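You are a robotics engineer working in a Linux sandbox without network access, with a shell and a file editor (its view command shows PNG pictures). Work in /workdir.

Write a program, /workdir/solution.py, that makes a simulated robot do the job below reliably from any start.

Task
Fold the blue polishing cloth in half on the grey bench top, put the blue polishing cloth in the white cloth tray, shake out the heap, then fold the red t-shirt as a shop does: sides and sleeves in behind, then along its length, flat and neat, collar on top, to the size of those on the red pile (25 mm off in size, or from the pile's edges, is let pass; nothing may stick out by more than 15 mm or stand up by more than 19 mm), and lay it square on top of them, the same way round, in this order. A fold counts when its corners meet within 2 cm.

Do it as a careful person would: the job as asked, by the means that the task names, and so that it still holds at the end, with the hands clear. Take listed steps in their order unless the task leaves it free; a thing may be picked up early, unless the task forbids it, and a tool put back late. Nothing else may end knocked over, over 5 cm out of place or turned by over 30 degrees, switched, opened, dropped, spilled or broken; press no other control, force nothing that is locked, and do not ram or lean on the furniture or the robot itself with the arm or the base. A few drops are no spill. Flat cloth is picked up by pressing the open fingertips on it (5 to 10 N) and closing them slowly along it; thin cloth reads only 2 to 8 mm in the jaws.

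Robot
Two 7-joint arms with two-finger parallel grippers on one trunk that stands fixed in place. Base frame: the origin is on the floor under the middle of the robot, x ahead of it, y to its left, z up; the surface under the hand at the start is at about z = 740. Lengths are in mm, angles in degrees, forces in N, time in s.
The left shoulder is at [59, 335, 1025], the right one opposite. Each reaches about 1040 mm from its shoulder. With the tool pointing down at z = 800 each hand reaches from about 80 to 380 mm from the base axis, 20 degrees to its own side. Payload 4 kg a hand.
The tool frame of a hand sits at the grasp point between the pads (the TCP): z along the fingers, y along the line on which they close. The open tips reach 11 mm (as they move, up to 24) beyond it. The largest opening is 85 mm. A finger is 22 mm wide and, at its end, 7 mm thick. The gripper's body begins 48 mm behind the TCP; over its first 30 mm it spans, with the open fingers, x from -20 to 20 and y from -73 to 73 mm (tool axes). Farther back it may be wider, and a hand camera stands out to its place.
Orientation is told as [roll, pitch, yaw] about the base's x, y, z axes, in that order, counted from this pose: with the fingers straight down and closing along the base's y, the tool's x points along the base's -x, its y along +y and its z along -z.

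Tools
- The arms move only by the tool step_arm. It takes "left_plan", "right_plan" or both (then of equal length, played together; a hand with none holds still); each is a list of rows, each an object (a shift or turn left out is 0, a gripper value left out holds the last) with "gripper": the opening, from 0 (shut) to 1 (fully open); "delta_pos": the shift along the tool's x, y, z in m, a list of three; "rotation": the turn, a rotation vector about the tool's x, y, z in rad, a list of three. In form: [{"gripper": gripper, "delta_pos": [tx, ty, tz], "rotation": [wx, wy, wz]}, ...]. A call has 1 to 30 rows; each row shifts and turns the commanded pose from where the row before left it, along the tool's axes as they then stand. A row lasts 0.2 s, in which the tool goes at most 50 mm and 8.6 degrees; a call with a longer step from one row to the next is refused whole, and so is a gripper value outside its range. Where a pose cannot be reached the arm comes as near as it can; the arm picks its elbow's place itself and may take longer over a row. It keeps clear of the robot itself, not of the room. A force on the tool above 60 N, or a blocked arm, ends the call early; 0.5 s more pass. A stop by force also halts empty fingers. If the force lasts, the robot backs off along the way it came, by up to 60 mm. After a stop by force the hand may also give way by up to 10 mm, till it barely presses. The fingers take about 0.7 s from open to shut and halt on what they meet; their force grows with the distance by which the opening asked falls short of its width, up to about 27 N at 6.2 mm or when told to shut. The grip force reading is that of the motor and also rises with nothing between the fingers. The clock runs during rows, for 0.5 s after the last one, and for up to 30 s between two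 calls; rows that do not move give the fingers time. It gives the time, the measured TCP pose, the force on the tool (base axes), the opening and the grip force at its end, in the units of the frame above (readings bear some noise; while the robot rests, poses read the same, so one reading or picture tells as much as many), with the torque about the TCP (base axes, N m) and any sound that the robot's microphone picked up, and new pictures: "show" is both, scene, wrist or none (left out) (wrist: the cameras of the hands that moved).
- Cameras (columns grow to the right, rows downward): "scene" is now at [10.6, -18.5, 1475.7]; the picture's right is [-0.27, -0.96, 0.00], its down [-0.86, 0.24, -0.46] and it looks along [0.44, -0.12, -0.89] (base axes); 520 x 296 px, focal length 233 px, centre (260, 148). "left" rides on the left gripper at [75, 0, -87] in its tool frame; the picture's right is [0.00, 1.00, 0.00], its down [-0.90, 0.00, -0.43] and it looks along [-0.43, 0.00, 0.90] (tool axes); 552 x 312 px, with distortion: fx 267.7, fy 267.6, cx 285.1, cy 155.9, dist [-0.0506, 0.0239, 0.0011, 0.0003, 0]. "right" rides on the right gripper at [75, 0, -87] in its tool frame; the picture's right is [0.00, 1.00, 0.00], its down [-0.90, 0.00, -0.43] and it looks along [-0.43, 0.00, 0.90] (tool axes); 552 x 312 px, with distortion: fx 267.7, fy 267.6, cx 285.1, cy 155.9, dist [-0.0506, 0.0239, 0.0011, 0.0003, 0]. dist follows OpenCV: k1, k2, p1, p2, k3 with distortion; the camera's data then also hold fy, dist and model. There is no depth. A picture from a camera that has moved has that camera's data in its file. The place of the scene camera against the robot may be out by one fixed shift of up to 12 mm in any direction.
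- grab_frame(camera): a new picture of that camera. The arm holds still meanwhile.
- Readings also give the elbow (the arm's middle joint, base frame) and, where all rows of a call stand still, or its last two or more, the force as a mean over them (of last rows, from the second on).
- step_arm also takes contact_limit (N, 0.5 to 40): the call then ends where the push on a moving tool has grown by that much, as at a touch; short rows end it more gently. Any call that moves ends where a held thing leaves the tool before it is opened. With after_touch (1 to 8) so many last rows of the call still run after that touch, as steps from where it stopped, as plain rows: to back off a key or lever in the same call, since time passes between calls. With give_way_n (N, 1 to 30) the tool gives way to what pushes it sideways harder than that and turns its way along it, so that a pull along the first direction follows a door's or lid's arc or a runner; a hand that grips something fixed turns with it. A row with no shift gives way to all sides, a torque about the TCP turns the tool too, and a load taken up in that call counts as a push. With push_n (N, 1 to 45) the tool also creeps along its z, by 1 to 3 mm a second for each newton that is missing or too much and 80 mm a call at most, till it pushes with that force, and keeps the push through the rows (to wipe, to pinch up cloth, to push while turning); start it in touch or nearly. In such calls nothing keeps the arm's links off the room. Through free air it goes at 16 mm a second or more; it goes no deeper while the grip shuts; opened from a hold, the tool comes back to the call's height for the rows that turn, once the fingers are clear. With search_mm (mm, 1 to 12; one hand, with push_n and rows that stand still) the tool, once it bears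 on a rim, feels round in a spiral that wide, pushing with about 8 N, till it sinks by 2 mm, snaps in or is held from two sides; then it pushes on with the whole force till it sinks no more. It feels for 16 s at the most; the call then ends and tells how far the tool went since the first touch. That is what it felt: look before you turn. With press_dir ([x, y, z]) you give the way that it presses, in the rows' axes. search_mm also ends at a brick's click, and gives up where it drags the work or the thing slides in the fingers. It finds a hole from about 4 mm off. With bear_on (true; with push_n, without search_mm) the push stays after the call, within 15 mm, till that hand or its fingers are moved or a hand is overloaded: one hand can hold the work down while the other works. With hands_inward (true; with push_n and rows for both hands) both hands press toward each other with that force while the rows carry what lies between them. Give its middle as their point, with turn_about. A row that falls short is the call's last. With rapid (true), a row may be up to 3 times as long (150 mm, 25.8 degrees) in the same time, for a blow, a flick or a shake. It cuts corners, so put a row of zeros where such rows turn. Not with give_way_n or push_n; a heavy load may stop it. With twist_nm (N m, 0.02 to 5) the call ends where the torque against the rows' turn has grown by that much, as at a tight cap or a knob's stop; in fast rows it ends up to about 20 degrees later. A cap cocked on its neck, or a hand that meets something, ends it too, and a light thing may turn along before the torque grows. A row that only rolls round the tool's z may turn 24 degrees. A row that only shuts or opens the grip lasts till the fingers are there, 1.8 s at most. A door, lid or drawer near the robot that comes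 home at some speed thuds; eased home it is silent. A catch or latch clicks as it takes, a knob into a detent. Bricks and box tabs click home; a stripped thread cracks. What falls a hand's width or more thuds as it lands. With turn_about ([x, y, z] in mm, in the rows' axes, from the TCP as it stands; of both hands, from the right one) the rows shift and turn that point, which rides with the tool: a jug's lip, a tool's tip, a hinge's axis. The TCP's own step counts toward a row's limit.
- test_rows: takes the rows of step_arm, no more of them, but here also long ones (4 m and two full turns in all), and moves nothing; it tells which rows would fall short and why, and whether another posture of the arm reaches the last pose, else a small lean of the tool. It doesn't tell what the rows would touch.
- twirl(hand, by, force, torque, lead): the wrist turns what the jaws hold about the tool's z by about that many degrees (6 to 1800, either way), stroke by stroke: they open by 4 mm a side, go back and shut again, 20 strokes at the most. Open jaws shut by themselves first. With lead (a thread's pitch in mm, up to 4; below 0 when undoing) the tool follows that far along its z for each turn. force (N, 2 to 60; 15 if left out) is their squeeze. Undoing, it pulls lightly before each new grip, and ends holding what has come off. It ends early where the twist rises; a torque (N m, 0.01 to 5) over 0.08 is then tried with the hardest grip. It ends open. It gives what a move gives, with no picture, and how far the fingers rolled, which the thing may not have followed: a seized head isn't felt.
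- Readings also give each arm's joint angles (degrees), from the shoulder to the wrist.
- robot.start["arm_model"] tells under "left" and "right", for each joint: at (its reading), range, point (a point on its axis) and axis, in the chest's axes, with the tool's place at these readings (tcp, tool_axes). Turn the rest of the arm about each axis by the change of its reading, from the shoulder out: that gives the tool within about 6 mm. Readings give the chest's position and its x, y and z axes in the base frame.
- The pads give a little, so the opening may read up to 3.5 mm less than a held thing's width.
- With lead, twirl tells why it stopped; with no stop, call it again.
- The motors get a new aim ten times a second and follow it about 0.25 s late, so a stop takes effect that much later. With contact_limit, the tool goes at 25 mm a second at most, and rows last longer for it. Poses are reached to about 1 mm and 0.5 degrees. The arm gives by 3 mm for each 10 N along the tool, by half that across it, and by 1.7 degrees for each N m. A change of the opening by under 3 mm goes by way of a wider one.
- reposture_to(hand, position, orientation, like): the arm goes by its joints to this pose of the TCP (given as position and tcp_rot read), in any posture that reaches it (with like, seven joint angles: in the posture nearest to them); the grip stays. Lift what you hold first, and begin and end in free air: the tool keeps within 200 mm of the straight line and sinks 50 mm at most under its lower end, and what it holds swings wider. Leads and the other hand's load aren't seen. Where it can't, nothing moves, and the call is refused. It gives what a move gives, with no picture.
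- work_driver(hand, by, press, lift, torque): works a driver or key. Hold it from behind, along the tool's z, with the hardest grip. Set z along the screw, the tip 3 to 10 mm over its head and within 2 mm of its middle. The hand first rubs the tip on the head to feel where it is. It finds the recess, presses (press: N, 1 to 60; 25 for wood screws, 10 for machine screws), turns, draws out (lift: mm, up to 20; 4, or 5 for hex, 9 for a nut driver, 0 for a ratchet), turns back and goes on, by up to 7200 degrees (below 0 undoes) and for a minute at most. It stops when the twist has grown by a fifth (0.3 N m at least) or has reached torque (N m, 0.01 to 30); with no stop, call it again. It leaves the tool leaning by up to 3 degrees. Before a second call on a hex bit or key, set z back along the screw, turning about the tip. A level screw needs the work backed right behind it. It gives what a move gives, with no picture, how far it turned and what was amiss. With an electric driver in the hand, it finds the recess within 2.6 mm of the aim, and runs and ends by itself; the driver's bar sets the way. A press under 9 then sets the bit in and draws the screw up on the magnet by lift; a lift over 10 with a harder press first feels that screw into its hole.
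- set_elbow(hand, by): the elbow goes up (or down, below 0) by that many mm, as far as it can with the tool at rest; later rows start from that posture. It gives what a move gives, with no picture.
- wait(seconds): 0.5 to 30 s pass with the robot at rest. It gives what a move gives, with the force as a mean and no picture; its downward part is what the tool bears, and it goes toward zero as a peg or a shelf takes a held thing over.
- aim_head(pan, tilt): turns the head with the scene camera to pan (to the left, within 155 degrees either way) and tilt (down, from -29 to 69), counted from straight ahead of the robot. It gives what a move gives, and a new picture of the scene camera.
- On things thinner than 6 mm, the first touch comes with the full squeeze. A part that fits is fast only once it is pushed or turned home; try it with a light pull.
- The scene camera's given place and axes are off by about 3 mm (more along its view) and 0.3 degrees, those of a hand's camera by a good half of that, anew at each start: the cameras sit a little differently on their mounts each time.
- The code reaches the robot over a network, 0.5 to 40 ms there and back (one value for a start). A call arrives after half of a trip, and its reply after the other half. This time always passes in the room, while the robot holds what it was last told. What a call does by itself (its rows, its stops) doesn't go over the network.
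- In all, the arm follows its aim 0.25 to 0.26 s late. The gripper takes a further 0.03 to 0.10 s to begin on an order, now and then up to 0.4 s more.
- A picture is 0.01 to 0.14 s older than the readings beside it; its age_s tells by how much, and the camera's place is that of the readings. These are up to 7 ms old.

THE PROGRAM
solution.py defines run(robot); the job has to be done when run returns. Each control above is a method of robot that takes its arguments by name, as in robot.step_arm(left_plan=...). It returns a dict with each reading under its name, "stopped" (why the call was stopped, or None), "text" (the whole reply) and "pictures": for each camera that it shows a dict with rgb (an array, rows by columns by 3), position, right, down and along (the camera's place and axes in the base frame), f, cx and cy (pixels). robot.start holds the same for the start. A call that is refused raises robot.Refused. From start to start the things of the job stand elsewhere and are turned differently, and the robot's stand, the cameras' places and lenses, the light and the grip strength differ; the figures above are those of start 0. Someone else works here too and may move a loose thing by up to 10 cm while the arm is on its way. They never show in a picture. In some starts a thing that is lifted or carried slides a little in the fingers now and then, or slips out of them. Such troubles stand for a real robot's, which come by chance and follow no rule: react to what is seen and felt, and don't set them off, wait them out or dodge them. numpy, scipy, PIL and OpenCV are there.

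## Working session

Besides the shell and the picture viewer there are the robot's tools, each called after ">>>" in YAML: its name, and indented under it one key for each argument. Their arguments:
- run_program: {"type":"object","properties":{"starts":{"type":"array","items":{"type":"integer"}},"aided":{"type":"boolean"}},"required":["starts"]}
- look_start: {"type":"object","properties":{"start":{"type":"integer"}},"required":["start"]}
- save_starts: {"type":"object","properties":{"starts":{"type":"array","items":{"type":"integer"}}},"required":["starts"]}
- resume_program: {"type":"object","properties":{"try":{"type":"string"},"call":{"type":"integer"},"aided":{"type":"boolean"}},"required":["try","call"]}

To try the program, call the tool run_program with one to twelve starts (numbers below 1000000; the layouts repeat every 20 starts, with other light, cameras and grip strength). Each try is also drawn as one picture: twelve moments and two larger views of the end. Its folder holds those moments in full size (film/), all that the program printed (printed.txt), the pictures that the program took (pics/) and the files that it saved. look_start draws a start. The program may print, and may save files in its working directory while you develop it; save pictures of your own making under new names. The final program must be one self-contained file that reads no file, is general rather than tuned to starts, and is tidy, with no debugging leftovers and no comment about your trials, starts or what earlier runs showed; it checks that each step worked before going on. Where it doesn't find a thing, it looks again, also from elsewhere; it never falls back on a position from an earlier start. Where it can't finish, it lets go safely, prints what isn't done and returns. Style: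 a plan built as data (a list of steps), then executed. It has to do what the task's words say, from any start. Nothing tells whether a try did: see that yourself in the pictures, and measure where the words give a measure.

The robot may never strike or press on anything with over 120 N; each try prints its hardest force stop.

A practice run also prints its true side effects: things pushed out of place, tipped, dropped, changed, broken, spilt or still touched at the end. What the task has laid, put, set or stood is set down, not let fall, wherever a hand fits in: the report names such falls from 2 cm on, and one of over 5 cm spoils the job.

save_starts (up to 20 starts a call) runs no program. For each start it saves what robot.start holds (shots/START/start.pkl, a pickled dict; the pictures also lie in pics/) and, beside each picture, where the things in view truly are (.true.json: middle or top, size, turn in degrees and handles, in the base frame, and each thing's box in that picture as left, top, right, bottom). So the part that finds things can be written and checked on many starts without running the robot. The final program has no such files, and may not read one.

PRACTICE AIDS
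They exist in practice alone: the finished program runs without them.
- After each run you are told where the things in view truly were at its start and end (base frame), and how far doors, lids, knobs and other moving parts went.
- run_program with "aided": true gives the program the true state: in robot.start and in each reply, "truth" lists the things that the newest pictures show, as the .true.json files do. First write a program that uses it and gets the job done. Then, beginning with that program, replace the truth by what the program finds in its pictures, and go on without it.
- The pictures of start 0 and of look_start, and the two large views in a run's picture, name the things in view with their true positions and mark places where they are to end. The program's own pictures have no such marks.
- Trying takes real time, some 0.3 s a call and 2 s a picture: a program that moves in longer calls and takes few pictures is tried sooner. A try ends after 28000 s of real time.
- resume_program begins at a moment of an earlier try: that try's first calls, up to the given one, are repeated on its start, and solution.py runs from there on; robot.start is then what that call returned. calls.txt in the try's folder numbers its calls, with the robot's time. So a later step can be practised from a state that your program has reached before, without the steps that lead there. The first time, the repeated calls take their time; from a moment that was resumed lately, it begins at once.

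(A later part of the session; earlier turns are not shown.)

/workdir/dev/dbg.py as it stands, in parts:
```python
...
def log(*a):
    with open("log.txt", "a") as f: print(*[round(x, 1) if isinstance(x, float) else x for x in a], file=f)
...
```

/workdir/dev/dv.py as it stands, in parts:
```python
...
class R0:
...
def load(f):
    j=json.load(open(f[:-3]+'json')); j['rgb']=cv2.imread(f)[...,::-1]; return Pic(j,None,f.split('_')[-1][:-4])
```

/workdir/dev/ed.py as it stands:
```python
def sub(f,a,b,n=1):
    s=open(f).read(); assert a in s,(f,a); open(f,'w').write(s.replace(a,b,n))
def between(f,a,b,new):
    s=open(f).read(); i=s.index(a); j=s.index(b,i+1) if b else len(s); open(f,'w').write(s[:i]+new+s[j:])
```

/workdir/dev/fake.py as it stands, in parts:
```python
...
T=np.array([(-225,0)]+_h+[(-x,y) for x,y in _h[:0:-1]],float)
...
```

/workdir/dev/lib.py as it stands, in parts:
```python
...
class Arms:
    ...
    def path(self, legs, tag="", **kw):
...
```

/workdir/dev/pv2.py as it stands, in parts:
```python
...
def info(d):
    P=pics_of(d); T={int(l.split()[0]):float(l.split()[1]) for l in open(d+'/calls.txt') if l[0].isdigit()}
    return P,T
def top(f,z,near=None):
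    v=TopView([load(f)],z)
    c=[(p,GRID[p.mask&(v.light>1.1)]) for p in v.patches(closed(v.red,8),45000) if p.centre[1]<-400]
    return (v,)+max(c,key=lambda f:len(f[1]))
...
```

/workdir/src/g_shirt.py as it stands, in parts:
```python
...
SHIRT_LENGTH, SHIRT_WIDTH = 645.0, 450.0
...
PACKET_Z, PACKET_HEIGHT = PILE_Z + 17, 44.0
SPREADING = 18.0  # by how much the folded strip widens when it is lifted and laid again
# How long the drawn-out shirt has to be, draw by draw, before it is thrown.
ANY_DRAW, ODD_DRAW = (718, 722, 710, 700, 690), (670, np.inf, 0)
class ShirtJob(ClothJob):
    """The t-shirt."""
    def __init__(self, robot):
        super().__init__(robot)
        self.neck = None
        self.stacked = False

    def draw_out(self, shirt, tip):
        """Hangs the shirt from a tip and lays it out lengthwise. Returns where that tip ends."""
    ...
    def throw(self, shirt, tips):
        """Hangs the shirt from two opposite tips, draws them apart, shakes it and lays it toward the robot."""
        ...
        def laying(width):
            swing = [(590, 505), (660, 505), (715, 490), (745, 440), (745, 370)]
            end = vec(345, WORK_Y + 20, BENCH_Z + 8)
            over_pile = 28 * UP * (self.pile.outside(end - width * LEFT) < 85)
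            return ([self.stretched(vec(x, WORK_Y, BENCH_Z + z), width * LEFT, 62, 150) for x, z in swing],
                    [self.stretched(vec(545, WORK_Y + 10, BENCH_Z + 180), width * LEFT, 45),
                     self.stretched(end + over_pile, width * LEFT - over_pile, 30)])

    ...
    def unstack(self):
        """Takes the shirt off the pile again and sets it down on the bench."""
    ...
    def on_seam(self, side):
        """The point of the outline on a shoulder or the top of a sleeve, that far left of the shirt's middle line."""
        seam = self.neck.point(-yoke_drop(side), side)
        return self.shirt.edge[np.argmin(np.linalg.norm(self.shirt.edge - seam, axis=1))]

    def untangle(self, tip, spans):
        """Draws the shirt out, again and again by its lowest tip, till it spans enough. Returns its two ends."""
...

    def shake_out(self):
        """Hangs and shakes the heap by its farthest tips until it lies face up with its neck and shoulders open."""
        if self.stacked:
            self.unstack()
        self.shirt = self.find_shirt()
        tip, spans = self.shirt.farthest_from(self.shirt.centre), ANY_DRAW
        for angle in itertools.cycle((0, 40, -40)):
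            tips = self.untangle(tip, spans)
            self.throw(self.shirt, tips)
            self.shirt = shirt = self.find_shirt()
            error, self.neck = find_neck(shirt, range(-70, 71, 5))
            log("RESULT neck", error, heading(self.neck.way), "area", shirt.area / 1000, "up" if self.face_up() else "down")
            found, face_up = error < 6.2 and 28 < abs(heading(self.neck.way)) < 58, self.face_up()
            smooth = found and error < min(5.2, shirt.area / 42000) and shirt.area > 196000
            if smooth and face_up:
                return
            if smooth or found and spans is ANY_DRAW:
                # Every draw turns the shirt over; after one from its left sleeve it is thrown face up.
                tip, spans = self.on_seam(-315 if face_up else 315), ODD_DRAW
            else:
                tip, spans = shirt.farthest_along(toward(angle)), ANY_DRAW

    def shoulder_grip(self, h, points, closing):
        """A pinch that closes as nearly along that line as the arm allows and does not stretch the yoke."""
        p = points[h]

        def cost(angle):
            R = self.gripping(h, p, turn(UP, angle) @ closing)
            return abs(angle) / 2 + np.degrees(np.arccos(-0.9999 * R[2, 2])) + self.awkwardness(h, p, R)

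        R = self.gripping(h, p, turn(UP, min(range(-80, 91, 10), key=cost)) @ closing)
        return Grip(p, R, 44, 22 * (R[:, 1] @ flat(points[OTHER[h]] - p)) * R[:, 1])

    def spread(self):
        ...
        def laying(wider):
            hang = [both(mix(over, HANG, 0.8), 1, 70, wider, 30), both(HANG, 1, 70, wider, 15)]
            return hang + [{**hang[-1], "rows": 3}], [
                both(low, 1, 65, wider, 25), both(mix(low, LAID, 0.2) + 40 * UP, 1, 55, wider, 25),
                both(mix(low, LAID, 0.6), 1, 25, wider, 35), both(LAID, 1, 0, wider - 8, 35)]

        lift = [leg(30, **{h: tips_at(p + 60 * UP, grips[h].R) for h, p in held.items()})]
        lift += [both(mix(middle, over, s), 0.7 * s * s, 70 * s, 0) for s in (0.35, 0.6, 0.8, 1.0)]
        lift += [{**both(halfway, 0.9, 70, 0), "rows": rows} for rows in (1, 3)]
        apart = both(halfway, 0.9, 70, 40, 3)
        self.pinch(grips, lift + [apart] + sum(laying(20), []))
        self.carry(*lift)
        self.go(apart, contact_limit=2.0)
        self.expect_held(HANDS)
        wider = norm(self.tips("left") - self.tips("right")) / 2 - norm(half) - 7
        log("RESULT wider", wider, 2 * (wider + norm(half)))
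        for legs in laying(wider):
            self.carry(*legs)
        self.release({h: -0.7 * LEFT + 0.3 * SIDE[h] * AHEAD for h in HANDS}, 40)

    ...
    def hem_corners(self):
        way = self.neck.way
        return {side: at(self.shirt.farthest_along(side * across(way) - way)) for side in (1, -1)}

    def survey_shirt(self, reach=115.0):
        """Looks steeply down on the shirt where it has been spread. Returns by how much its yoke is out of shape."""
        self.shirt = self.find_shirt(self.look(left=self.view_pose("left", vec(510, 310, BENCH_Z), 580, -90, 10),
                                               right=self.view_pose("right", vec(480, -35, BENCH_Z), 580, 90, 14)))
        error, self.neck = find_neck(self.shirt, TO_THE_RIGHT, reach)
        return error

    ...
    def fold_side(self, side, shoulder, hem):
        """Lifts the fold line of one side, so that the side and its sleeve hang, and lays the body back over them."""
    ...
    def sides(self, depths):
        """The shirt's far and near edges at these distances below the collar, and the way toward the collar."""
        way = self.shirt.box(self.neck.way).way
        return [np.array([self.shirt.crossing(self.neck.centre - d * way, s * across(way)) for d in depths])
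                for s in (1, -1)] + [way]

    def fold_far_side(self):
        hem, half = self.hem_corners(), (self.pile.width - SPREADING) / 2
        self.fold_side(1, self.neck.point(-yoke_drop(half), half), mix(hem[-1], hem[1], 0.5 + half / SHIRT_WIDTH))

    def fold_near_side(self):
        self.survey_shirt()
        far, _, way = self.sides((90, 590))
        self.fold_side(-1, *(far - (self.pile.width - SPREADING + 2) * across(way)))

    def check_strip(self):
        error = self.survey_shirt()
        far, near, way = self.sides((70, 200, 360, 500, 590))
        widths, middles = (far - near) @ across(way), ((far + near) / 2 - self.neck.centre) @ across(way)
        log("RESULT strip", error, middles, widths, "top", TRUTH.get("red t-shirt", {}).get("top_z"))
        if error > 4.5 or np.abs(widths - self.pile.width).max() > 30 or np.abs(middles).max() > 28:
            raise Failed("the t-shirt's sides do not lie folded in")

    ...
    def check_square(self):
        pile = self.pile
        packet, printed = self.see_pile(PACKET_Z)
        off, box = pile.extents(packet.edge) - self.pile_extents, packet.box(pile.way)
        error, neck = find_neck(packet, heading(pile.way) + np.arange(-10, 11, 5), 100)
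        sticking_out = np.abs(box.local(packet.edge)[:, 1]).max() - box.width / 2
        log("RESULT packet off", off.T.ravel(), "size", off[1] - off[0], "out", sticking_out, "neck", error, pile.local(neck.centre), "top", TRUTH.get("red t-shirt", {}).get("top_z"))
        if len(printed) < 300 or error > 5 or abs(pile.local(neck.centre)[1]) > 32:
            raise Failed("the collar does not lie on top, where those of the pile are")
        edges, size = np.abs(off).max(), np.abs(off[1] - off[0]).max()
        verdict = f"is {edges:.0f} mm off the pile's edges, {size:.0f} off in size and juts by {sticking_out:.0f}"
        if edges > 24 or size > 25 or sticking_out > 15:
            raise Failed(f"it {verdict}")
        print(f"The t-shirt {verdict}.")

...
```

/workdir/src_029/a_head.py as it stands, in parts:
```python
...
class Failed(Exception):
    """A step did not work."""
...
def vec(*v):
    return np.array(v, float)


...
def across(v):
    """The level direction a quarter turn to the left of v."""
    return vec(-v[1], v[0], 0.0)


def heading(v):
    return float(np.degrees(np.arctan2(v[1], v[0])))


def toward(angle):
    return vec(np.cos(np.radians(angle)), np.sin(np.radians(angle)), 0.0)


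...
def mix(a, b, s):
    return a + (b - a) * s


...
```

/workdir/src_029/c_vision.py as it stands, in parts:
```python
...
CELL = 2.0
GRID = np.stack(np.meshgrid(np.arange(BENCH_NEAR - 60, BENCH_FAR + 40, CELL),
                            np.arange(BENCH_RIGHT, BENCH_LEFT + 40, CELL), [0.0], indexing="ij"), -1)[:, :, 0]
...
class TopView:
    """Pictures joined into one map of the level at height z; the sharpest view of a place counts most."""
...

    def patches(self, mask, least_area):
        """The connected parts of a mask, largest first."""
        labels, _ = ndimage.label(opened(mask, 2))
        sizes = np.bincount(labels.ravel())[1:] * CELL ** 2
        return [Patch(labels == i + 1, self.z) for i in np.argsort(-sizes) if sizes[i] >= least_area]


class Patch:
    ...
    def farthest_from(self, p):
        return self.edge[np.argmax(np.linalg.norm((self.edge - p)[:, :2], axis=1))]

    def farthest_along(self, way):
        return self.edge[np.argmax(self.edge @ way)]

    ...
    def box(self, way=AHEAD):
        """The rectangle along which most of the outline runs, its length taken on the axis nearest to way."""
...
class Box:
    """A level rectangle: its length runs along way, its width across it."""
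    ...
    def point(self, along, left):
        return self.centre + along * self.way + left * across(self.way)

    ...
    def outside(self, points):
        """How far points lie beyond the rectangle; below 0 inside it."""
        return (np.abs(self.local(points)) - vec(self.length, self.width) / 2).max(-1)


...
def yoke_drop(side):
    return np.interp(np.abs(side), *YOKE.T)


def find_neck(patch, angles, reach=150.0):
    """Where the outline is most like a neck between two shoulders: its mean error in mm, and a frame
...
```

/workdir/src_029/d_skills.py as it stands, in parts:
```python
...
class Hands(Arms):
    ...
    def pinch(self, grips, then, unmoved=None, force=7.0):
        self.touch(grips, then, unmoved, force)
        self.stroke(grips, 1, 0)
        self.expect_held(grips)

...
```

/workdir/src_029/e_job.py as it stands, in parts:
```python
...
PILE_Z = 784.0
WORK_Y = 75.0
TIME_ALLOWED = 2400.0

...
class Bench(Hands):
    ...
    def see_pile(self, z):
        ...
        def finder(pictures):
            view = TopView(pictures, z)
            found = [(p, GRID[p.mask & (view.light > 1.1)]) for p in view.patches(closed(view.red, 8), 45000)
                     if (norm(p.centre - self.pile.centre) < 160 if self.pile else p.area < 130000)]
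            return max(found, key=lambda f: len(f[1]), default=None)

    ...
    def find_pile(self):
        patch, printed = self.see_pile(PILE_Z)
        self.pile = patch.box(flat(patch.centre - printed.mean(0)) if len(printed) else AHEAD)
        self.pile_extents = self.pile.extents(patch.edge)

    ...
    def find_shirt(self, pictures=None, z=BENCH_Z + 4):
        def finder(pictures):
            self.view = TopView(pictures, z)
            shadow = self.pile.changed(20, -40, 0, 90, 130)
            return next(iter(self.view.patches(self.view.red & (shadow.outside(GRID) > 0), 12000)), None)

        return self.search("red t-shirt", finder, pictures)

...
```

View /workdir/runs/029_start161/film.png

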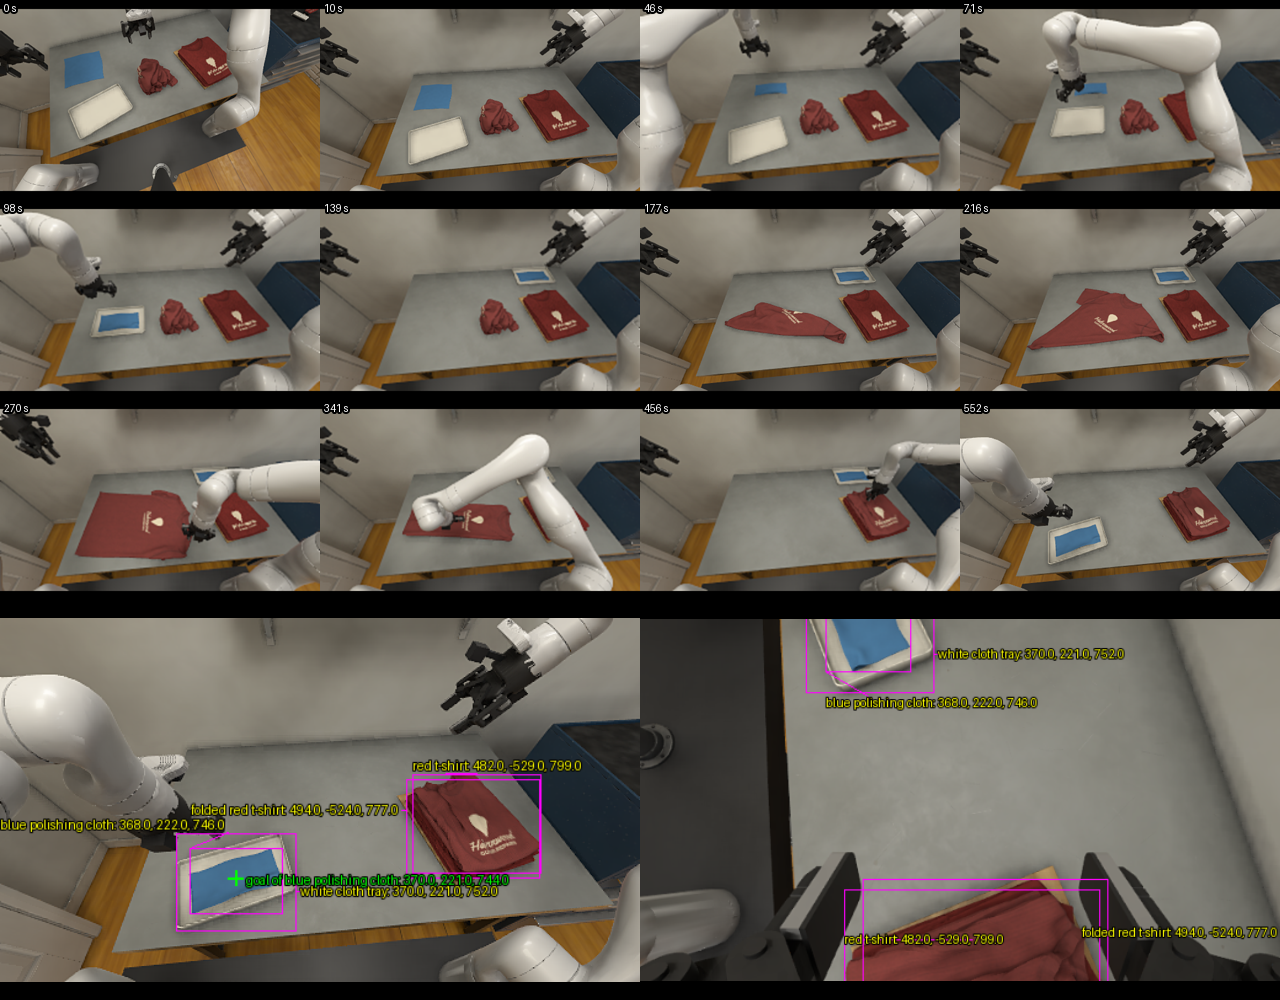

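```bash
cd /workdir && python - <<'E'
import sys; sys.path.insert(0,'dev')
from ed import *
sub('src/e_job.py','TIME_ALLOWED = 2400.0','TIME_ALLOWED = 3000.0')
sub('src/e_job.py','''            view = TopView(pictures, z)
            found = [(p, GRID''','''            self.view = view = TopView(pictures, z)
            found = [(p, GRID''')
sub('src/c_vision.py','''    def patches(self, mask, least_area):''','''    def creased(self, region):
        """The area in mm2 of narrow, deep shadows on the plain cloth within a rectangle."""
        red = ndimage.gaussian_filter(self.colour[..., 0] + 0.01, 0.7)
        plain = (region.outside(GRID) < 0) & ~ndimage.binary_dilation(self.light > 0.75, iterations=6)
        return (plain & (ndimage.grey_closing(red, 7) > 1.08 * red)).sum() * CELL ** 2

    def patches(self, mask, least_area):''')
f='src/g_shirt.py'
sub(f,'''SPREADING = 18.0  # by how much the folded strip widens when it is lifted and laid again
''','''# The shirt is folded narrower than the pile: its shoulders widen when it is lifted, and its hem is to lie hidden.
NARROWER = vec(23, 28)
''')
sub(f,'''        self.stacked = False

    def draw_out''','''        self.stacked = self.just_thrown = False

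    def draw_out''')
between(f,'    def shake_out(self):','    def shoulder_grip','''    def survey_throw(self):
        """Looks at the thrown shirt. Returns whether its neck is found, its yoke smooth and its face up."""
        self.shirt = shirt = self.find_shirt()
        error, self.neck = find_neck(shirt, range(-70, 71, 5))
        log("RESULT neck", error, heading(self.neck.way), "area", shirt.area / 1000, "up" if self.face_up() else "down")
        found = error < 6.2 and 28 < abs(heading(self.neck.way)) < 58
        return found, found and error < min(5.2, shirt.area / 42000) and shirt.area > 196000, self.face_up()

    def shake_out(self):
        """Hangs and shakes the heap by its farthest tips until it lies face up with its neck and shoulders open."""
        if self.stacked:
            self.unstack()
        may_lie_open, self.just_thrown = self.just_thrown, False
        if may_lie_open and all(self.survey_throw()):
            return
        self.shirt = self.find_shirt()
        tip, spans = self.shirt.farthest_from(self.shirt.centre), ANY_DRAW
        for angle in itertools.cycle((0, 40, -40)):
            tips = self.untangle(tip, spans)
            self.throw(self.shirt, tips)
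            found, smooth, face_up = self.survey_throw()
            if smooth and face_up:
                self.just_thrown = True
                return
            if smooth or found and spans is ANY_DRAW:
                # Every draw turns the shirt over; after one from its left sleeve it is thrown face up.
                tip, spans = self.on_seam(-315 if face_up else 315), ODD_DRAW
            else:
                tip, spans = self.shirt.farthest_along(toward(angle)), ANY_DRAW

''')
sub(f,'''        self.pinch(grips, lift + [apart] + sum(laying(20), []))
''','''        self.pinch(grips, lift + [apart] + sum(laying(20), []))
        self.just_thrown = False
''')
between(f,'    def fold_far_side(self):','    def check_strip','''    def fold_far_side(self):
        hem, (upper, lower) = self.hem_corners(), (self.pile.width - NARROWER) / 2
        self.fold_side(1, self.neck.point(-yoke_drop(upper), upper), mix(hem[-1], hem[1], 0.5 + lower / SHIRT_WIDTH))

    def fold_near_side(self):
        self.survey_shirt()
        far, _, way = self.sides((90, 590))
        self.fold_side(-1, *(far - np.outer(self.pile.width - NARROWER + 2, across(way))))

''')
sub(f,'np.abs(widths - self.pile.width).max() > 30','np.abs(widths - self.pile.width + 8).max() > 30')
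sub(f,'''        edges, size = np.abs(off)''','''        if self.view.creased(Box(neck.point(-215, 0), neck.way, 220, 220)) > 750:
            raise Failed("there is a pleat in its front")
        edges, size = np.abs(off)''')
E
LINES_MAX=8 dev/dry.sh e16 4 7 | cut -c1-150; grep -h "RESULT strip" /tmp/fake_start4/log.txt; dev/build.sh
cat > /tmp/t.py <<'E'
# replay check_square of the built file on saved pictures
import sys; sys.path.insert(0,'/workdir/dev')
import pv2, dv
from pv2 import *
dv.log=lambda *a:None; dv.TRUTH={}
for n in range(156,168):
    d=f'/workdir/runs/029_start{n}'; P,T=info(d)
    t=[float(m) for m in re.findall(r'Done after (\d+) s: fold it along',open(d+'/printed.txt').read())][-1]
    R=[c for c in P if 'right' in P[c]]; a=[c for c in R if T[c]<t][-1]; b=[c for c in R if T[c]>t][0]
    j=ShirtJob(R0(0)); _,p0,pr=top(P[a],PILE_Z); j.pile=p0.box()
    j.close_up=lambda *x:[load(P[a])]; j.find_pile(); j.close_up=lambda *x:[load(P[b])]
    try: print(n,end=' '); j.check_square()
    except Failed as e: print('FAILED',e)
# the shortcut on 156's picture after the missed pinch
d='/workdir/runs/029_start156'; P,T=info(d); cs=[c for c in P if abs(T[c]-447)<1][:2]
j.overview=lambda:[load(P[c]) for c in cs]; j.just_thrown=True; print(j.shake_out(), j.just_thrown)
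E
python /tmp/t.py
```

```text
Done after 622 s: shake out the heap.
Done after 686 s: lay the t-shirt flat and face up.
Done after 726 s: fold its sides and sleeves in behind.
Done after 729 s: see that it is as wide as the pile.
Done after 772 s: fold it along its length and lay it on the pile.
Done after 772 s: pat it flat and see that it lies neat and square.
Done after 833 s: slide the tray back to its place.
The job is done.
Done after 649 s: shake out the heap.
Done after 707 s: lay the t-shirt flat and face up.
Done after 748 s: fold its sides and sleeves in behind.
Done after 751 s: see that it is as wide as the pile.
Done after 790 s: fold it along its length and lay it on the pile.
Done after 790 s: pat it flat and see that it lies neat and square.
Done after 844 s: slide the tray back to its place.
The job is done.
== 4: [347 33s t=832.7] clos repost 33
[60] stow_cloth/release 15 | l [421,317,937] j[68,7,73,131,-17,29,-73] | r [418,121,938] j[63,33,-4,90,39,51,1] 
    ! FAST 21
[124] spread/carry 30 | l [690,204,1063] j[-32,41,-68,80,42,49,-48] | r [277,221,1063] j[38,17,-34,105,12,15,-146] 
    ! MISS right 5
RESULT packet off [ 5. -4.  4. -4.] size [-9. -8.] out 0.7 neck 6.6 [165.  -2.] top None
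RESULT FAILED check_square the collar does not lie on top, where those of the pile are
[278] spread/carry 30 | l [690,180,1043] j[-26,42,-65,79,43,50,-51] | r [273,197,1043] j[35,16,-36,110,12,12,-145] 
    ! MISS right 5
== 7: [378 34s t=843.9] clos repost 32
[149] spread/carry 30 | l [702,275,1124] j[-43,36,-67,78,24,44,0] | r [276,290,1119] j[41,22,-38,91,27,24,-110] 
    ! MISS right 5
RESULT packet off [ 5. -4.  4. -4.] size [-9. -8.] out 0.5 neck 6.6 [165. -28.] top None
RESULT FAILED check_square the collar does not lie on top, where those of the pile are
[289] throw/carry 5 | l [728,468,1133] j[-12,18,0,100,-28,0,28] | r [727,-322,1133] j[0,16,-1,102,-13,-1,13] 
    ! FAST 17
[309] spread/carry 30 | l [702,275,1124] j[-43,36,-67,78,24,44,0] | r [276,290,1119] j[41,22,-38,91,27,24,-110] 
    ! MISS right 5
RESULT strip 1.0 [0. 1. 1. 0. 1.] [279. 281. 283. 283. 283.] top None
RESULT strip 1.0 [0. 2. 0. 0. 0.] [279. 281. 283. 283. 283.] top None
1660 lines
156 The t-shirt is 13 mm off the pile's edges, 13 off in size and juts by 9.
157 The t-shirt is 12 mm off the pile's edges, 9 off in size and juts by 8.
158 The t-shirt is 10 mm off the pile's edges, 17 off in size and juts by 6.
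159 The t-shirt is 14 mm off the pile's edges, 22 off in size and juts by 9.
160 The t-shirt is 17 mm off the pile's edges, 25 off in size and juts by 13.
161 FAILED there is a pleat in its front
162 The t-shirt is 13 mm off the pile's edges, 21 off in size and juts by 10.
163 The t-shirt is 19 mm off the pile's edges, 17 off in size and juts by 10.
164 FAILED it is 15 mm off the pile's edges, 26 off in size and juts by 11
165 The t-shirt is 13 mm off the pile's edges, 17 off in size and juts by 11.
166 The t-shirt is 12 mm off the pile's edges, 24 off in size and juts by 9.
167 The t-shirt is 16 mm off the pile's edges, 21 off in size and juts by 8.
None False
```

```bash
cd /workdir && cp -r src src_030 && cp solution.py solution_030.py && grep -c "log(" solution.py
```

```text
0
```

>>> run_program:
  starts: [168,169,170,171,172,173,174,175,176,177,178,179]
  aided: false

```text
start 168: the program ran to its end; ended at 1233 s after 516 calls; force stops 0; side effects: none; picture: runs/030_start168/film.png
truly, at the start (base frame, mm): blue polishing cloth middle [722.0, 288.0, 741.0], its own corners [[594.0, 419.0, 742.0], [589.0, 170.0, 741.0], [842.0, 163.0, 741.0], [846.0, 412.0, 741.0]], 100% lying open; grey bench top top [598.0, -165.0, 740.0], turned -90.0 degrees; white cloth tray top [349.0, 229.0, 744.0], turned -94.0 degrees; red t-shirt middle [478.0, -153.0, 794.0], its own corners (two of the hem, then the upper outer ends) [[560.0, -192.0, 742.0], [535.0, -175.0, 742.0], [566.0, -105.0, 766.0], [555.0, -112.0, 741.0]], the middle of its top edge [448.0, -144.0, 827.0], 10% lying open; white cloth tray middle [349.0, 229.0, 752.0], turned -94.0 degrees
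truly, at the end (base frame, mm): blue polishing cloth middle [339.0, 233.0, 746.0], its own corners [[407.0, 359.0, 745.0], [393.0, 109.0, 745.0], [388.0, 107.0, 747.0], [403.0, 355.0, 747.0]], 53% lying open; grey bench top top [598.0, -165.0, 740.0], turned -90.0 degrees; white cloth tray top [347.0, 234.0, 744.0], turned -94.0 degrees; red t-shirt middle [392.0, -571.0, 798.0], its own corners (two of the hem, then the upper outer ends) [[514.0, -473.0, 789.0], [511.0, -627.0, 795.0], [496.0, -536.0, 795.0], [451.0, -555.0, 795.0]], the middle of its top edge [562.0, -580.0, 789.0], 30% lying open; white cloth tray middle [347.0, 234.0, 752.0], turned -94.0 degrees
Done after 19 s: find the cloth, the tray and the pile.
Done after 46 s: fold the blue cloth in half.
Done after 99 s: put the blue cloth in the tray.
Done after 139 s: slide the tray aside to make room.
Done after 262 s: shake out the heap.
Could not lay the t-shirt flat and face up: the t-shirt does not come to lie flat.
Could not shake out the heap: the robot stopped (stopped in row 1 (left hand): the held thing left the tool; the commanded pose is now the measured one).
Done after 917 s: shake out the heap.
Done after 974 s: lay the t-shirt flat and face up.
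Done after 1024 s: fold its sides and sleeves in behind.
Done after 1027 s: see that it is as wide as the pile.
Done after 1072 s: fold it along its length and lay it on the pile.
The t-shirt is 12 mm off the pile's edges, 23 off in size and juts by 6.
Done after 1186 s: pat it flat and see that it lies neat and square.
Done after 1233 s: slide the tray back to its place.
The job is done.

start 169: the program ran to its end; ended at 544 s after 221 calls; force stops 0; side effects: none; picture: runs/030_start169/film.png
truly, at the start (base frame, mm): blue polishing cloth middle [722.0, 288.0, 741.0], its own corners [[594.0, 419.0, 742.0], [589.0, 169.0, 741.0], [842.0, 162.0, 741.0], [846.0, 412.0, 741.0]], 100% lying open; grey bench top top [598.0, -165.0, 740.0], turned -90.0 degrees; white cloth tray top [411.0, 205.0, 744.0], turned -113.0 degrees; red t-shirt middle [462.0, -133.0, 784.0], its own corners (two of the hem, then the upper outer ends) [[368.0, -140.0, 743.0], [472.0, -114.0, 742.0], [381.0, -258.0, 752.0], [393.0, -73.0, 741.0]], the middle of its top edge [571.0, -164.0, 744.0], 12% lying open; white cloth tray middle [411.0, 205.0, 752.0], turned -113.0 degrees
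truly, at the end (base frame, mm): blue polishing cloth middle [414.0, 210.0, 746.0], its own corners [[523.0, 301.0, 745.0], [419.0, 74.0, 745.0], [421.0, 75.0, 747.0], [514.0, 306.0, 747.0]], 54% lying open; grey bench top top [598.0, -165.0, 740.0], turned -90.0 degrees; white cloth tray top [414.0, 209.0, 744.0], turned -113.0 degrees; red t-shirt middle [479.0, -547.0, 799.0], its own corners (two of the hem, then the upper outer ends) [[618.0, -517.0, 789.0], [604.0, -625.0, 794.0], [589.0, -523.0, 805.0], [533.0, -572.0, 792.0]], the middle of its top edge [648.0, -575.0, 789.0], 28% lying open; white cloth tray middle [414.0, 209.0, 752.0], turned -113.0 degrees
Done after 26 s: find the cloth, the tray and the pile.
Done after 55 s: fold the blue cloth in half.
Done after 104 s: put the blue cloth in the tray.
Done after 142 s: slide the tray aside to make room.
Done after 226 s: shake out the heap.
Done after 284 s: lay the t-shirt flat and face up.
Done after 330 s: fold its sides and sleeves in behind.
Done after 338 s: see that it is as wide as the pile.
Done after 395 s: fold it along its length and lay it on the pile.
The t-shirt is 10 mm off the pile's edges, 13 off in size and juts by 9.
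Done after 485 s: pat it flat and see that it lies neat and square.
Done after 544 s: slide the tray back to its place.
The job is done.

start 170: the program ran to its end; ended at 1014 s after 382 calls; force stops 0; side effects: none; picture: runs/030_start170/film.png
truly, at the start (base frame, mm): blue polishing cloth middle [722.0, 288.0, 741.0], its own corners [[594.0, 419.0, 742.0], [589.0, 170.0, 741.0], [842.0, 163.0, 741.0], [846.0, 412.0, 741.0]], 100% lying open; white cloth tray top [400.0, 196.0, 744.0], turned -70.0 degrees; red t-shirt middle [462.0, -157.0, 794.0], its own corners (two of the hem, then the upper outer ends) [[380.0, -118.0, 742.0], [405.0, -135.0, 742.0], [374.0, -205.0, 766.0], [385.0, -198.0, 741.0]], the middle of its top edge [492.0, -166.0, 827.0], 10% lying open; white cloth tray middle [400.0, 196.0, 752.0], turned -70.0 degrees
truly, at the end (base frame, mm): blue polishing cloth middle [399.0, 193.0, 746.0], its own corners [[416.0, 334.0, 745.0], [495.0, 97.0, 745.0], [495.0, 99.0, 747.0], [411.0, 331.0, 747.0]], 54% lying open; grey bench top top [598.0, -165.0, 740.0], turned -90.0 degrees; white cloth tray top [399.0, 197.0, 744.0], turned -71.0 degrees; red t-shirt middle [427.0, -588.0, 799.0], its own corners (two of the hem, then the upper outer ends) [[559.0, -572.0, 796.0], [542.0, -684.0, 794.0], [528.0, -573.0, 810.0], [509.0, -582.0, 794.0]], the middle of its top edge [588.0, -638.0, 789.0], 28% lying open; white cloth tray middle [399.0, 197.0, 752.0], turned -71.0 degrees
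Done after 52 s: find the cloth, the tray and the pile.
Done after 84 s: fold the blue cloth in half.
Done after 178 s: put the blue cloth in the tray.
Done after 215 s: slide the tray aside to make room.
Done after 692 s: shake out the heap.
Done after 754 s: lay the t-shirt flat and face up.
Done after 804 s: fold its sides and sleeves in behind.
Done after 806 s: see that it is as wide as the pile.
Done after 864 s: fold it along its length and lay it on the pile.
The t-shirt is 18 mm off the pile's edges, 13 off in size and juts by 11.
Done after 950 s: pat it flat and see that it lies neat and square.
Done after 1014 s: slide the tray back to its place.
The job is done.

start 171: the program ran to its end; ended at 700 s after 247 calls; force stops 0; side effects: none; picture: runs/030_start171/film.png
truly, at the start (base frame, mm): blue polishing cloth middle [722.0, 288.0, 741.0], its own corners [[594.0, 419.0, 742.0], [589.0, 169.0, 741.0], [842.0, 162.0, 741.0], [846.0, 412.0, 741.0]], 100% lying open; white cloth tray top [369.0, 262.0, 744.0], turned -89.0 degrees; red t-shirt middle [462.0, -133.0, 784.0], its own corners (two of the hem, then the upper outer ends) [[368.0, -140.0, 743.0], [472.0, -114.0, 742.0], [381.0, -258.0, 752.0], [393.0, -73.0, 741.0]], the middle of its top edge [571.0, -164.0, 744.0], 12% lying open; white cloth tray middle [369.0, 262.0, 752.0], turned -89.0 degrees
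truly, at the end (base frame, mm): blue polishing cloth middle [363.0, 266.0, 746.0], its own corners [[423.0, 394.0, 745.0], [423.0, 144.0, 745.0], [423.0, 144.0, 747.0], [418.0, 392.0, 747.0]], 53% lying open; grey bench top top [598.0, -165.0, 740.0], turned -90.0 degrees; white cloth tray top [367.0, 263.0, 744.0], turned -89.0 degrees; red t-shirt middle [441.0, -607.0, 798.0], its own corners (two of the hem, then the upper outer ends) [[568.0, -608.0, 795.0], [585.0, -712.0, 792.0], [503.0, -564.0, 804.0], [526.0, -608.0, 794.0]], the middle of its top edge [617.0, -591.0, 789.0], 29% lying open; white cloth tray middle [367.0, 263.0, 752.0], turned -89.0 degrees
Done after 52 s: find the cloth, the tray and the pile.
Done after 82 s: fold the blue cloth in half.
Done after 175 s: put the blue cloth in the tray.
Done after 213 s: slide the tray aside to make room.
Done after 363 s: shake out the heap.
Done after 421 s: lay the t-shirt flat and face up.
Done after 468 s: fold its sides and sleeves in behind.
Done after 470 s: see that it is as wide as the pile.
Done after 526 s: fold it along its length and lay it on the pile.
The t-shirt is 15 mm off the pile's edges, 22 off in size and juts by 13.
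Done after 633 s: pat it flat and see that it lies neat and square.
Done after 700 s: slide the tray back to its place.
The job is done.

start 172: the program ran to its end; ended at 602 s after 218 calls; force stops 0; side effects: none; picture: runs/030_start172/film.png
truly, at the start (base frame, mm): blue polishing cloth middle [722.0, 288.0, 741.0], its own corners [[594.0, 419.0, 742.0], [589.0, 169.0, 741.0], [842.0, 162.0, 741.0], [846.0, 412.0, 741.0]], 100% lying open; white cloth tray top [390.0, 195.0, 744.0], turned -98.0 degrees; red t-shirt middle [462.0, -133.0, 784.0], its own corners (two of the hem, then the upper outer ends) [[368.0, -140.0, 743.0], [472.0, -114.0, 742.0], [381.0, -258.0, 752.0], [393.0, -73.0, 741.0]], the middle of its top edge [571.0, -164.0, 744.0], 12% lying open; white cloth tray middle [390.0, 195.0, 752.0], turned -98.0 degrees
truly, at the end (base frame, mm): blue polishing cloth middle [385.0, 203.0, 746.0], its own corners [[462.0, 322.0, 745.0], [428.0, 75.0, 745.0], [428.0, 75.0, 747.0], [456.0, 321.0, 747.0]], 54% lying open; grey bench top top [598.0, -165.0, 740.0], turned -90.0 degrees; white cloth tray top [390.0, 199.0, 744.0], turned -98.0 degrees; red t-shirt middle [422.0, -519.0, 799.0], its own corners (two of the hem, then the upper outer ends) [[550.0, -496.0, 796.0], [563.0, -579.0, 795.0], [483.0, -461.0, 803.0], [516.0, -530.0, 793.0]], the middle of its top edge [592.0, -488.0, 789.0], 28% lying open; white cloth tray middle [390.0, 199.0, 752.0], turned -98.0 degrees; folded red t-shirt middle [434.0, -525.0, 777.0], turned -83.0 degrees
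Done after 48 s: find the cloth, the tray and the pile.
Done after 76 s: fold the blue cloth in half.
Done after 181 s: put the blue cloth in the tray.
Done after 220 s: slide the tray aside to make room.
Done after 306 s: shake out the heap.
Done after 365 s: lay the t-shirt flat and face up.
Done after 412 s: fold its sides and sleeves in behind.
Done after 417 s: see that it is as wide as the pile.
Done after 475 s: fold it along its length and lay it on the pile.
The t-shirt is 11 mm off the pile's edges, 11 off in size and juts by 6.
Done after 543 s: pat it flat and see that it lies neat and square.
Done after 602 s: slide the tray back to its place.
The job is done.

start 173: the program ran to its end; ended at 519 s after 215 calls; force stops 0; side effects: none; picture: runs/030_start173/film.png
truly, at the start (base frame, mm): blue polishing cloth middle [722.0, 288.0, 741.0], its own corners [[594.0, 419.0, 742.0], [589.0, 170.0, 741.0], [842.0, 162.0, 741.0], [846.0, 412.0, 741.0]], 100% lying open; grey bench top top [598.0, -165.0, 740.0], turned -90.0 degrees; white cloth tray top [483.0, 169.0, 744.0], turned -91.0 degrees; red t-shirt middle [462.0, -133.0, 784.0], its own corners (two of the hem, then the upper outer ends) [[368.0, -140.0, 743.0], [472.0, -114.0, 742.0], [381.0, -258.0, 752.0], [393.0, -73.0, 741.0]], the middle of its top edge [571.0, -164.0, 744.0], 12% lying open; white cloth tray middle [483.0, 169.0, 752.0], turned -91.0 degrees
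truly, at the end (base frame, mm): blue polishing cloth middle [479.0, 180.0, 746.0], its own corners [[541.0, 308.0, 745.0], [539.0, 58.0, 745.0], [538.0, 59.0, 747.0], [535.0, 306.0, 747.0]], 54% lying open; grey bench top top [598.0, -165.0, 740.0], turned -90.0 degrees; white cloth tray top [483.0, 176.0, 744.0], turned -91.0 degrees; red t-shirt middle [492.0, -552.0, 798.0], its own corners (two of the hem, then the upper outer ends) [[630.0, -478.0, 789.0], [634.0, -566.0, 799.0], [581.0, -489.0, 803.0], [561.0, -556.0, 792.0]], the middle of its top edge [666.0, -547.0, 789.0], 28% lying open; white cloth tray middle [483.0, 176.0, 752.0], turned -91.0 degrees
Done after 24 s: find the cloth, the tray and the pile.
Done after 52 s: fold the blue cloth in half.
Done after 108 s: put the blue cloth in the tray.
Done after 147 s: slide the tray aside to make room.
Done after 228 s: shake out the heap.
Done after 286 s: lay the t-shirt flat and face up.
Done after 329 s: fold its sides and sleeves in behind.
Done after 337 s: see that it is as wide as the pile.
Done after 389 s: fold it along its length and lay it on the pile.
The t-shirt is 13 mm off the pile's edges, 10 off in size and juts by 9.
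Done after 462 s: pat it flat and see that it lies neat and square.
Done after 519 s: slide the tray back to its place.
The job is done.

start 174: the program ran to its end; ended at 1171 s after 465 calls; force stops 0; side effects: none; picture: runs/030_start174/film.png
truly, at the start (base frame, mm): blue polishing cloth middle [722.0, 288.0, 741.0], its own corners [[594.0, 419.0, 742.0], [589.0, 169.0, 741.0], [842.0, 162.0, 741.0], [846.0, 412.0, 741.0]], 100% lying open; grey bench top top [598.0, -165.0, 740.0], turned -90.0 degrees; white cloth tray top [472.0, 288.0, 744.0], turned -88.0 degrees; red t-shirt middle [478.0, -178.0, 784.0], its own corners (two of the hem, then the upper outer ends) [[572.0, -170.0, 743.0], [468.0, -196.0, 742.0], [559.0, -53.0, 752.0], [547.0, -237.0, 741.0]], the middle of its top edge [369.0, -146.0, 744.0], 12% lying open; white cloth tray middle [472.0, 288.0, 752.0], turned -88.0 degrees
truly, at the end (base frame, mm): blue polishing cloth middle [470.0, 287.0, 746.0], its own corners [[524.0, 418.0, 745.0], [535.0, 168.0, 745.0], [536.0, 168.0, 747.0], [518.0, 417.0, 747.0]], 54% lying open; grey bench top top [598.0, -165.0, 740.0], turned -90.0 degrees; white cloth tray top [471.0, 288.0, 744.0], turned -88.0 degrees; red t-shirt middle [445.0, -520.0, 799.0], its own corners (two of the hem, then the upper outer ends) [[594.0, -516.0, 793.0], [568.0, -597.0, 794.0], [546.0, -493.0, 803.0], [525.0, -521.0, 792.0]], the middle of its top edge [604.0, -589.0, 789.0], 28% lying open; white cloth tray middle [471.0, 288.0, 752.0], turned -88.0 degrees; folded red t-shirt middle [455.0, -526.0, 777.0], turned -106.0 degrees
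Done after 17 s: find the cloth, the tray and the pile.
Done after 52 s: fold the blue cloth in half.
Done after 106 s: put the blue cloth in the tray.
Done after 142 s: slide the tray aside to make room.
Done after 220 s: shake out the heap.
Done after 282 s: lay the t-shirt flat and face up.
Done after 329 s: fold its sides and sleeves in behind.
Done after 331 s: see that it is as wide as the pile.
Done after 388 s: fold it along its length and lay it on the pile.
Could not pat it flat and see that it lies neat and square: it is 13 mm off the pile's edges, 23 off in size and juts by 16.
Done after 825 s: shake out the heap.
Done after 891 s: lay the t-shirt flat and face up.
Done after 940 s: fold its sides and sleeves in behind.
Done after 949 s: see that it is as wide as the pile.
Done after 1005 s: fold it along its length and lay it on the pile.
The t-shirt is 9 mm off the pile's edges, 14 off in size and juts by 9.
Done after 1110 s: pat it flat and see that it lies neat and square.
Done after 1171 s: slide the tray back to its place.
The job is done.

start 175: the program ran to its end; ended at 617 s after 243 calls; force stops 0; side effects: none; picture: runs/030_start175/film.png
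truly, at the start (base frame, mm): blue polishing cloth middle [722.0, 288.0, 741.0], its own corners [[594.0, 419.0, 742.0], [589.0, 169.0, 741.0], [842.0, 162.0, 741.0], [846.0, 412.0, 741.0]], 100% lying open; grey bench top top [598.0, -165.0, 740.0], turned -90.0 degrees; white cloth tray top [368.0, 244.0, 744.0], turned -98.0 degrees; red t-shirt middle [462.0, -133.0, 784.0], its own corners (two of the hem, then the upper outer ends) [[368.0, -140.0, 743.0], [472.0, -114.0, 742.0], [381.0, -258.0, 752.0], [393.0, -73.0, 741.0]], the middle of its top edge [571.0, -164.0, 744.0], 12% lying open; white cloth tray middle [368.0, 244.0, 752.0], turned -98.0 degrees
truly, at the end (base frame, mm): blue polishing cloth middle [367.0, 255.0, 746.0], its own corners [[442.0, 376.0, 745.0], [413.0, 128.0, 745.0], [413.0, 128.0, 747.0], [435.0, 374.0, 747.0]], 53% lying open; grey bench top top [598.0, -165.0, 740.0], turned -90.0 degrees; white cloth tray top [368.0, 252.0, 744.0], turned -98.0 degrees; red t-shirt middle [451.0, -555.0, 799.0], its own corners (two of the hem, then the upper outer ends) [[586.0, -565.0, 791.0], [565.0, -625.0, 794.0], [558.0, -538.0, 807.0], [519.0, -582.0, 793.0]], the middle of its top edge [593.0, -614.0, 789.0], 27% lying open; white cloth tray middle [368.0, 252.0, 752.0], turned -98.0 degrees
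Done after 18 s: find the cloth, the tray and the pile.
Done after 47 s: fold the blue cloth in half.
Done after 92 s: put the blue cloth in the tray.
Done after 123 s: slide the tray aside to make room.
Done after 273 s: shake out the heap.
Done after 336 s: lay the t-shirt flat and face up.
Done after 384 s: fold its sides and sleeves in behind.
Done after 386 s: see that it is as wide as the pile.
Done after 438 s: fold it along its length and lay it on the pile.
The t-shirt is 7 mm off the pile's edges, 4 off in size and juts by 5.
Done after 544 s: pat it flat and see that it lies neat and square.
Done after 617 s: slide the tray back to its place.
The job is done.

start 176: the program ran to its end; ended at 1471 s after 547 calls; force stops 0; side effects: none; picture: runs/030_start176/film.png
truly, at the start (base frame, mm): blue polishing cloth middle [722.0, 288.0, 741.0], its own corners [[594.0, 419.0, 742.0], [589.0, 170.0, 741.0], [842.0, 163.0, 741.0], [846.0, 412.0, 741.0]], 100% lying open; grey bench top top [598.0, -165.0, 740.0], turned -90.0 degrees; white cloth tray top [451.0, 261.0, 744.0], turned -88.0 degrees; red t-shirt middle [462.0, -157.0, 794.0], its own corners (two of the hem, then the upper outer ends) [[380.0, -118.0, 742.0], [405.0, -135.0, 742.0], [374.0, -205.0, 766.0], [385.0, -198.0, 741.0]], the middle of its top edge [492.0, -166.0, 827.0], 10% lying open; white cloth tray middle [451.0, 261.0, 752.0], turned -88.0 degrees
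truly, at the end (base frame, mm): blue polishing cloth middle [447.0, 261.0, 746.0], its own corners [[500.0, 392.0, 745.0], [512.0, 142.0, 745.0], [512.0, 142.0, 747.0], [495.0, 390.0, 747.0]], 53% lying open; grey bench top top [598.0, -165.0, 740.0], turned -90.0 degrees; white cloth tray top [450.0, 262.0, 744.0], turned -88.0 degrees; red t-shirt middle [464.0, -576.0, 798.0], its own corners (two of the hem, then the upper outer ends) [[595.0, -502.0, 791.0], [603.0, -604.0, 799.0], [544.0, -556.0, 796.0], [541.0, -548.0, 793.0]], the middle of its top edge [636.0, -565.0, 789.0], 28% lying open; white cloth tray middle [450.0, 262.0, 752.0], turned -88.0 degrees
Done after 28 s: find the cloth, the tray and the pile.
Done after 56 s: fold the blue cloth in half.
Done after 107 s: put the blue cloth in the tray.
Done after 144 s: slide the tray aside to make room.
Done after 346 s: shake out the heap.
Done after 402 s: lay the t-shirt flat and face up.
Done after 450 s: fold its sides and sleeves in behind.
Done after 452 s: see that it is as wide as the pile.
Done after 509 s: fold it along its length and lay it on the pile.
The t-shirt is 13 mm off the pile's edges, 9 off in size and juts by 6.
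Could not pat it flat and see that it lies neat and square: a part of the t-shirt stands up.
Done after 766 s: shake out the heap.
Done after 831 s: lay the t-shirt flat and face up.
Done after 877 s: fold its sides and sleeves in behind.
Done after 880 s: see that it is as wide as the pile.
Done after 931 s: fold it along its length and lay it on the pile.
Could not pat it flat and see that it lies neat and square: it is 16 mm off the pile's edges, 27 off in size and juts by 14.
Done after 1171 s: shake out the heap.
Done after 1241 s: lay the t-shirt flat and face up.
Done after 1286 s: fold its sides and sleeves in behind.
Done after 1288 s: see that it is as wide as the pile.
Done after 1345 s: fold it along its length and lay it on the pile.
The t-shirt is 13 mm off the pile's edges, 19 off in size and juts by 9.
Done after 1416 s: pat it flat and see that it lies neat and square.
Done after 1471 s: slide the tray back to its place.
The job is done.

start 177: the program ran to its end; ended at 625 s after 237 calls; force stops 0; side effects: none; picture: runs/030_start177/film.png
truly, at the start (base frame, mm): blue polishing cloth middle [722.0, 288.0, 741.0], its own corners [[594.0, 419.0, 742.0], [589.0, 169.0, 741.0], [842.0, 162.0, 741.0], [846.0, 412.0, 741.0]], 100% lying open; grey bench top top [598.0, -165.0, 740.0], turned -90.0 degrees; white cloth tray top [415.0, 282.0, 744.0], turned -109.0 degrees; red t-shirt middle [462.0, -157.0, 794.0], its own corners (two of the hem, then the upper outer ends) [[380.0, -118.0, 742.0], [405.0, -136.0, 742.0], [374.0, -205.0, 766.0], [385.0, -198.0, 741.0]], the middle of its top edge [492.0, -167.0, 827.0], 10% lying open; white cloth tray middle [415.0, 282.0, 752.0], turned -109.0 degrees
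truly, at the end (base frame, mm): blue polishing cloth middle [414.0, 290.0, 746.0], its own corners [[512.0, 393.0, 745.0], [433.0, 156.0, 745.0], [432.0, 156.0, 747.0], [507.0, 392.0, 747.0]], 54% lying open; grey bench top top [598.0, -165.0, 740.0], turned -90.0 degrees; white cloth tray top [415.0, 286.0, 744.0], turned -108.0 degrees; red t-shirt middle [504.0, -618.0, 799.0], its own corners (two of the hem, then the upper outer ends) [[645.0, -527.0, 798.0], [635.0, -646.0, 795.0], [602.0, -577.0, 802.0], [578.0, -582.0, 792.0]], the middle of its top edge [677.0, -631.0, 789.0], 29% lying open; white cloth tray middle [415.0, 286.0, 752.0], turned -108.0 degrees
Done after 47 s: find the cloth, the tray and the pile.
Done after 76 s: fold the blue cloth in half.
Done after 179 s: put the blue cloth in the tray.
Done after 216 s: slide the tray aside to make room.
Done after 301 s: shake out the heap.
Done after 358 s: lay the t-shirt flat and face up.
Done after 402 s: fold its sides and sleeves in behind.
Done after 411 s: see that it is as wide as the pile.
Done after 464 s: fold it along its length and lay it on the pile.
The t-shirt is 18 mm off the pile's edges, 18 off in size and juts by 10.
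Done after 573 s: pat it flat and see that it lies neat and square.
Done after 625 s: slide the tray back to its place.
The job is done.

start 178: the program ran to its end; ended at 628 s after 268 calls; force stops 0; side effects: none; picture: runs/030_start178/film.png
truly, at the start (base frame, mm): blue polishing cloth middle [722.0, 288.0, 741.0], its own corners [[594.0, 419.0, 742.0], [589.0, 169.0, 741.0], [842.0, 162.0, 741.0], [846.0, 412.0, 741.0]], 100% lying open; grey bench top top [598.0, -165.0, 740.0], turned -90.0 degrees; white cloth tray top [364.0, 271.0, 744.0], turned -84.0 degrees; red t-shirt middle [477.0, -154.0, 794.0], its own corners (two of the hem, then the upper outer ends) [[560.0, -193.0, 742.0], [535.0, -175.0, 742.0], [566.0, -105.0, 766.0], [555.0, -113.0, 741.0]], the middle of its top edge [448.0, -144.0, 827.0], 10% lying open; white cloth tray middle [364.0, 271.0, 752.0], turned -84.0 degrees
truly, at the end (base frame, mm): blue polishing cloth middle [361.0, 277.0, 746.0], its own corners [[405.0, 413.0, 745.0], [438.0, 166.0, 745.0], [435.0, 164.0, 747.0], [399.0, 408.0, 747.0]], 53% lying open; grey bench top top [598.0, -165.0, 740.0], turned -90.0 degrees; white cloth tray top [363.0, 274.0, 744.0], turned -84.0 degrees; red t-shirt middle [410.0, -527.0, 798.0], its own corners (two of the hem, then the upper outer ends) [[536.0, -434.0, 791.0], [533.0, -535.0, 797.0], [500.0, -481.0, 800.0], [480.0, -503.0, 795.0]], the middle of its top edge [579.0, -498.0, 790.0], 28% lying open; white cloth tray middle [363.0, 274.0, 752.0], turned -84.0 degrees
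Done after 18 s: find the cloth, the tray and the pile.
Done after 48 s: fold the blue cloth in half.
Done after 94 s: put the blue cloth in the tray.
Done after 132 s: slide the tray aside to make room.
Done after 355 s: shake out the heap.
Done after 419 s: lay the t-shirt flat and face up.
Done after 466 s: fold its sides and sleeves in behind.
Done after 468 s: see that it is as wide as the pile.
Done after 513 s: fold it along its length and lay it on the pile.
The t-shirt is 19 mm off the pile's edges, 14 off in size and juts by 7.
Done after 579 s: pat it flat and see that it lies neat and square.
Done after 628 s: slide the tray back to its place.
The job is done.

start 179: the program ran to its end; ended at 627 s after 259 calls; force stops 0; side effects: none; picture: runs/030_start179/film.png
truly, at the start (base frame, mm): blue polishing cloth middle [722.0, 288.0, 741.0], its own corners [[594.0, 419.0, 742.0], [589.0, 169.0, 741.0], [842.0, 162.0, 741.0], [846.0, 412.0, 741.0]], 100% lying open; grey bench top top [598.0, -165.0, 740.0], turned -90.0 degrees; white cloth tray top [463.0, 231.0, 744.0], turned -92.0 degrees; red t-shirt middle [462.0, -133.0, 784.0], its own corners (two of the hem, then the upper outer ends) [[368.0, -140.0, 743.0], [472.0, -114.0, 742.0], [381.0, -258.0, 752.0], [393.0, -73.0, 741.0]], the middle of its top edge [571.0, -164.0, 744.0], 12% lying open; white cloth tray middle [463.0, 231.0, 752.0], turned -92.0 degrees
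truly, at the end (base frame, mm): blue polishing cloth middle [459.0, 233.0, 746.0], its own corners [[527.0, 357.0, 745.0], [511.0, 107.0, 745.0], [513.0, 108.0, 747.0], [523.0, 357.0, 747.0]], 53% lying open; grey bench top top [598.0, -165.0, 740.0], turned -90.0 degrees; white cloth tray top [463.0, 233.0, 744.0], turned -92.0 degrees; red t-shirt middle [491.0, -534.0, 798.0], its own corners (two of the hem, then the upper outer ends) [[613.0, -405.0, 792.0], [632.0, -537.0, 795.0], [575.0, -512.0, 796.0], [551.0, -486.0, 793.0]], the middle of its top edge [662.0, -497.0, 789.0], 29% lying open; white cloth tray middle [463.0, 233.0, 752.0], turned -92.0 degrees; folded red t-shirt middle [497.0, -528.0, 777.0], turned -73.0 degrees
Done after 18 s: find the cloth, the tray and the pile.
Done after 52 s: fold the blue cloth in half.
Done after 110 s: put the blue cloth in the tray.
Done after 149 s: slide the tray aside to make room.
Done after 334 s: shake out the heap.
Done after 391 s: lay the t-shirt flat and face up.
Done after 440 s: fold its sides and sleeves in behind.
Done after 443 s: see that it is as wide as the pile.
Done after 500 s: fold it along its length and lay it on the pile.
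The t-shirt is 18 mm off the pile's edges, 19 off in size and juts by 9.
Done after 570 s: pat it flat and see that it lies neat and square.
Done after 627 s: slide the tray back to its place.
The job is done.
```

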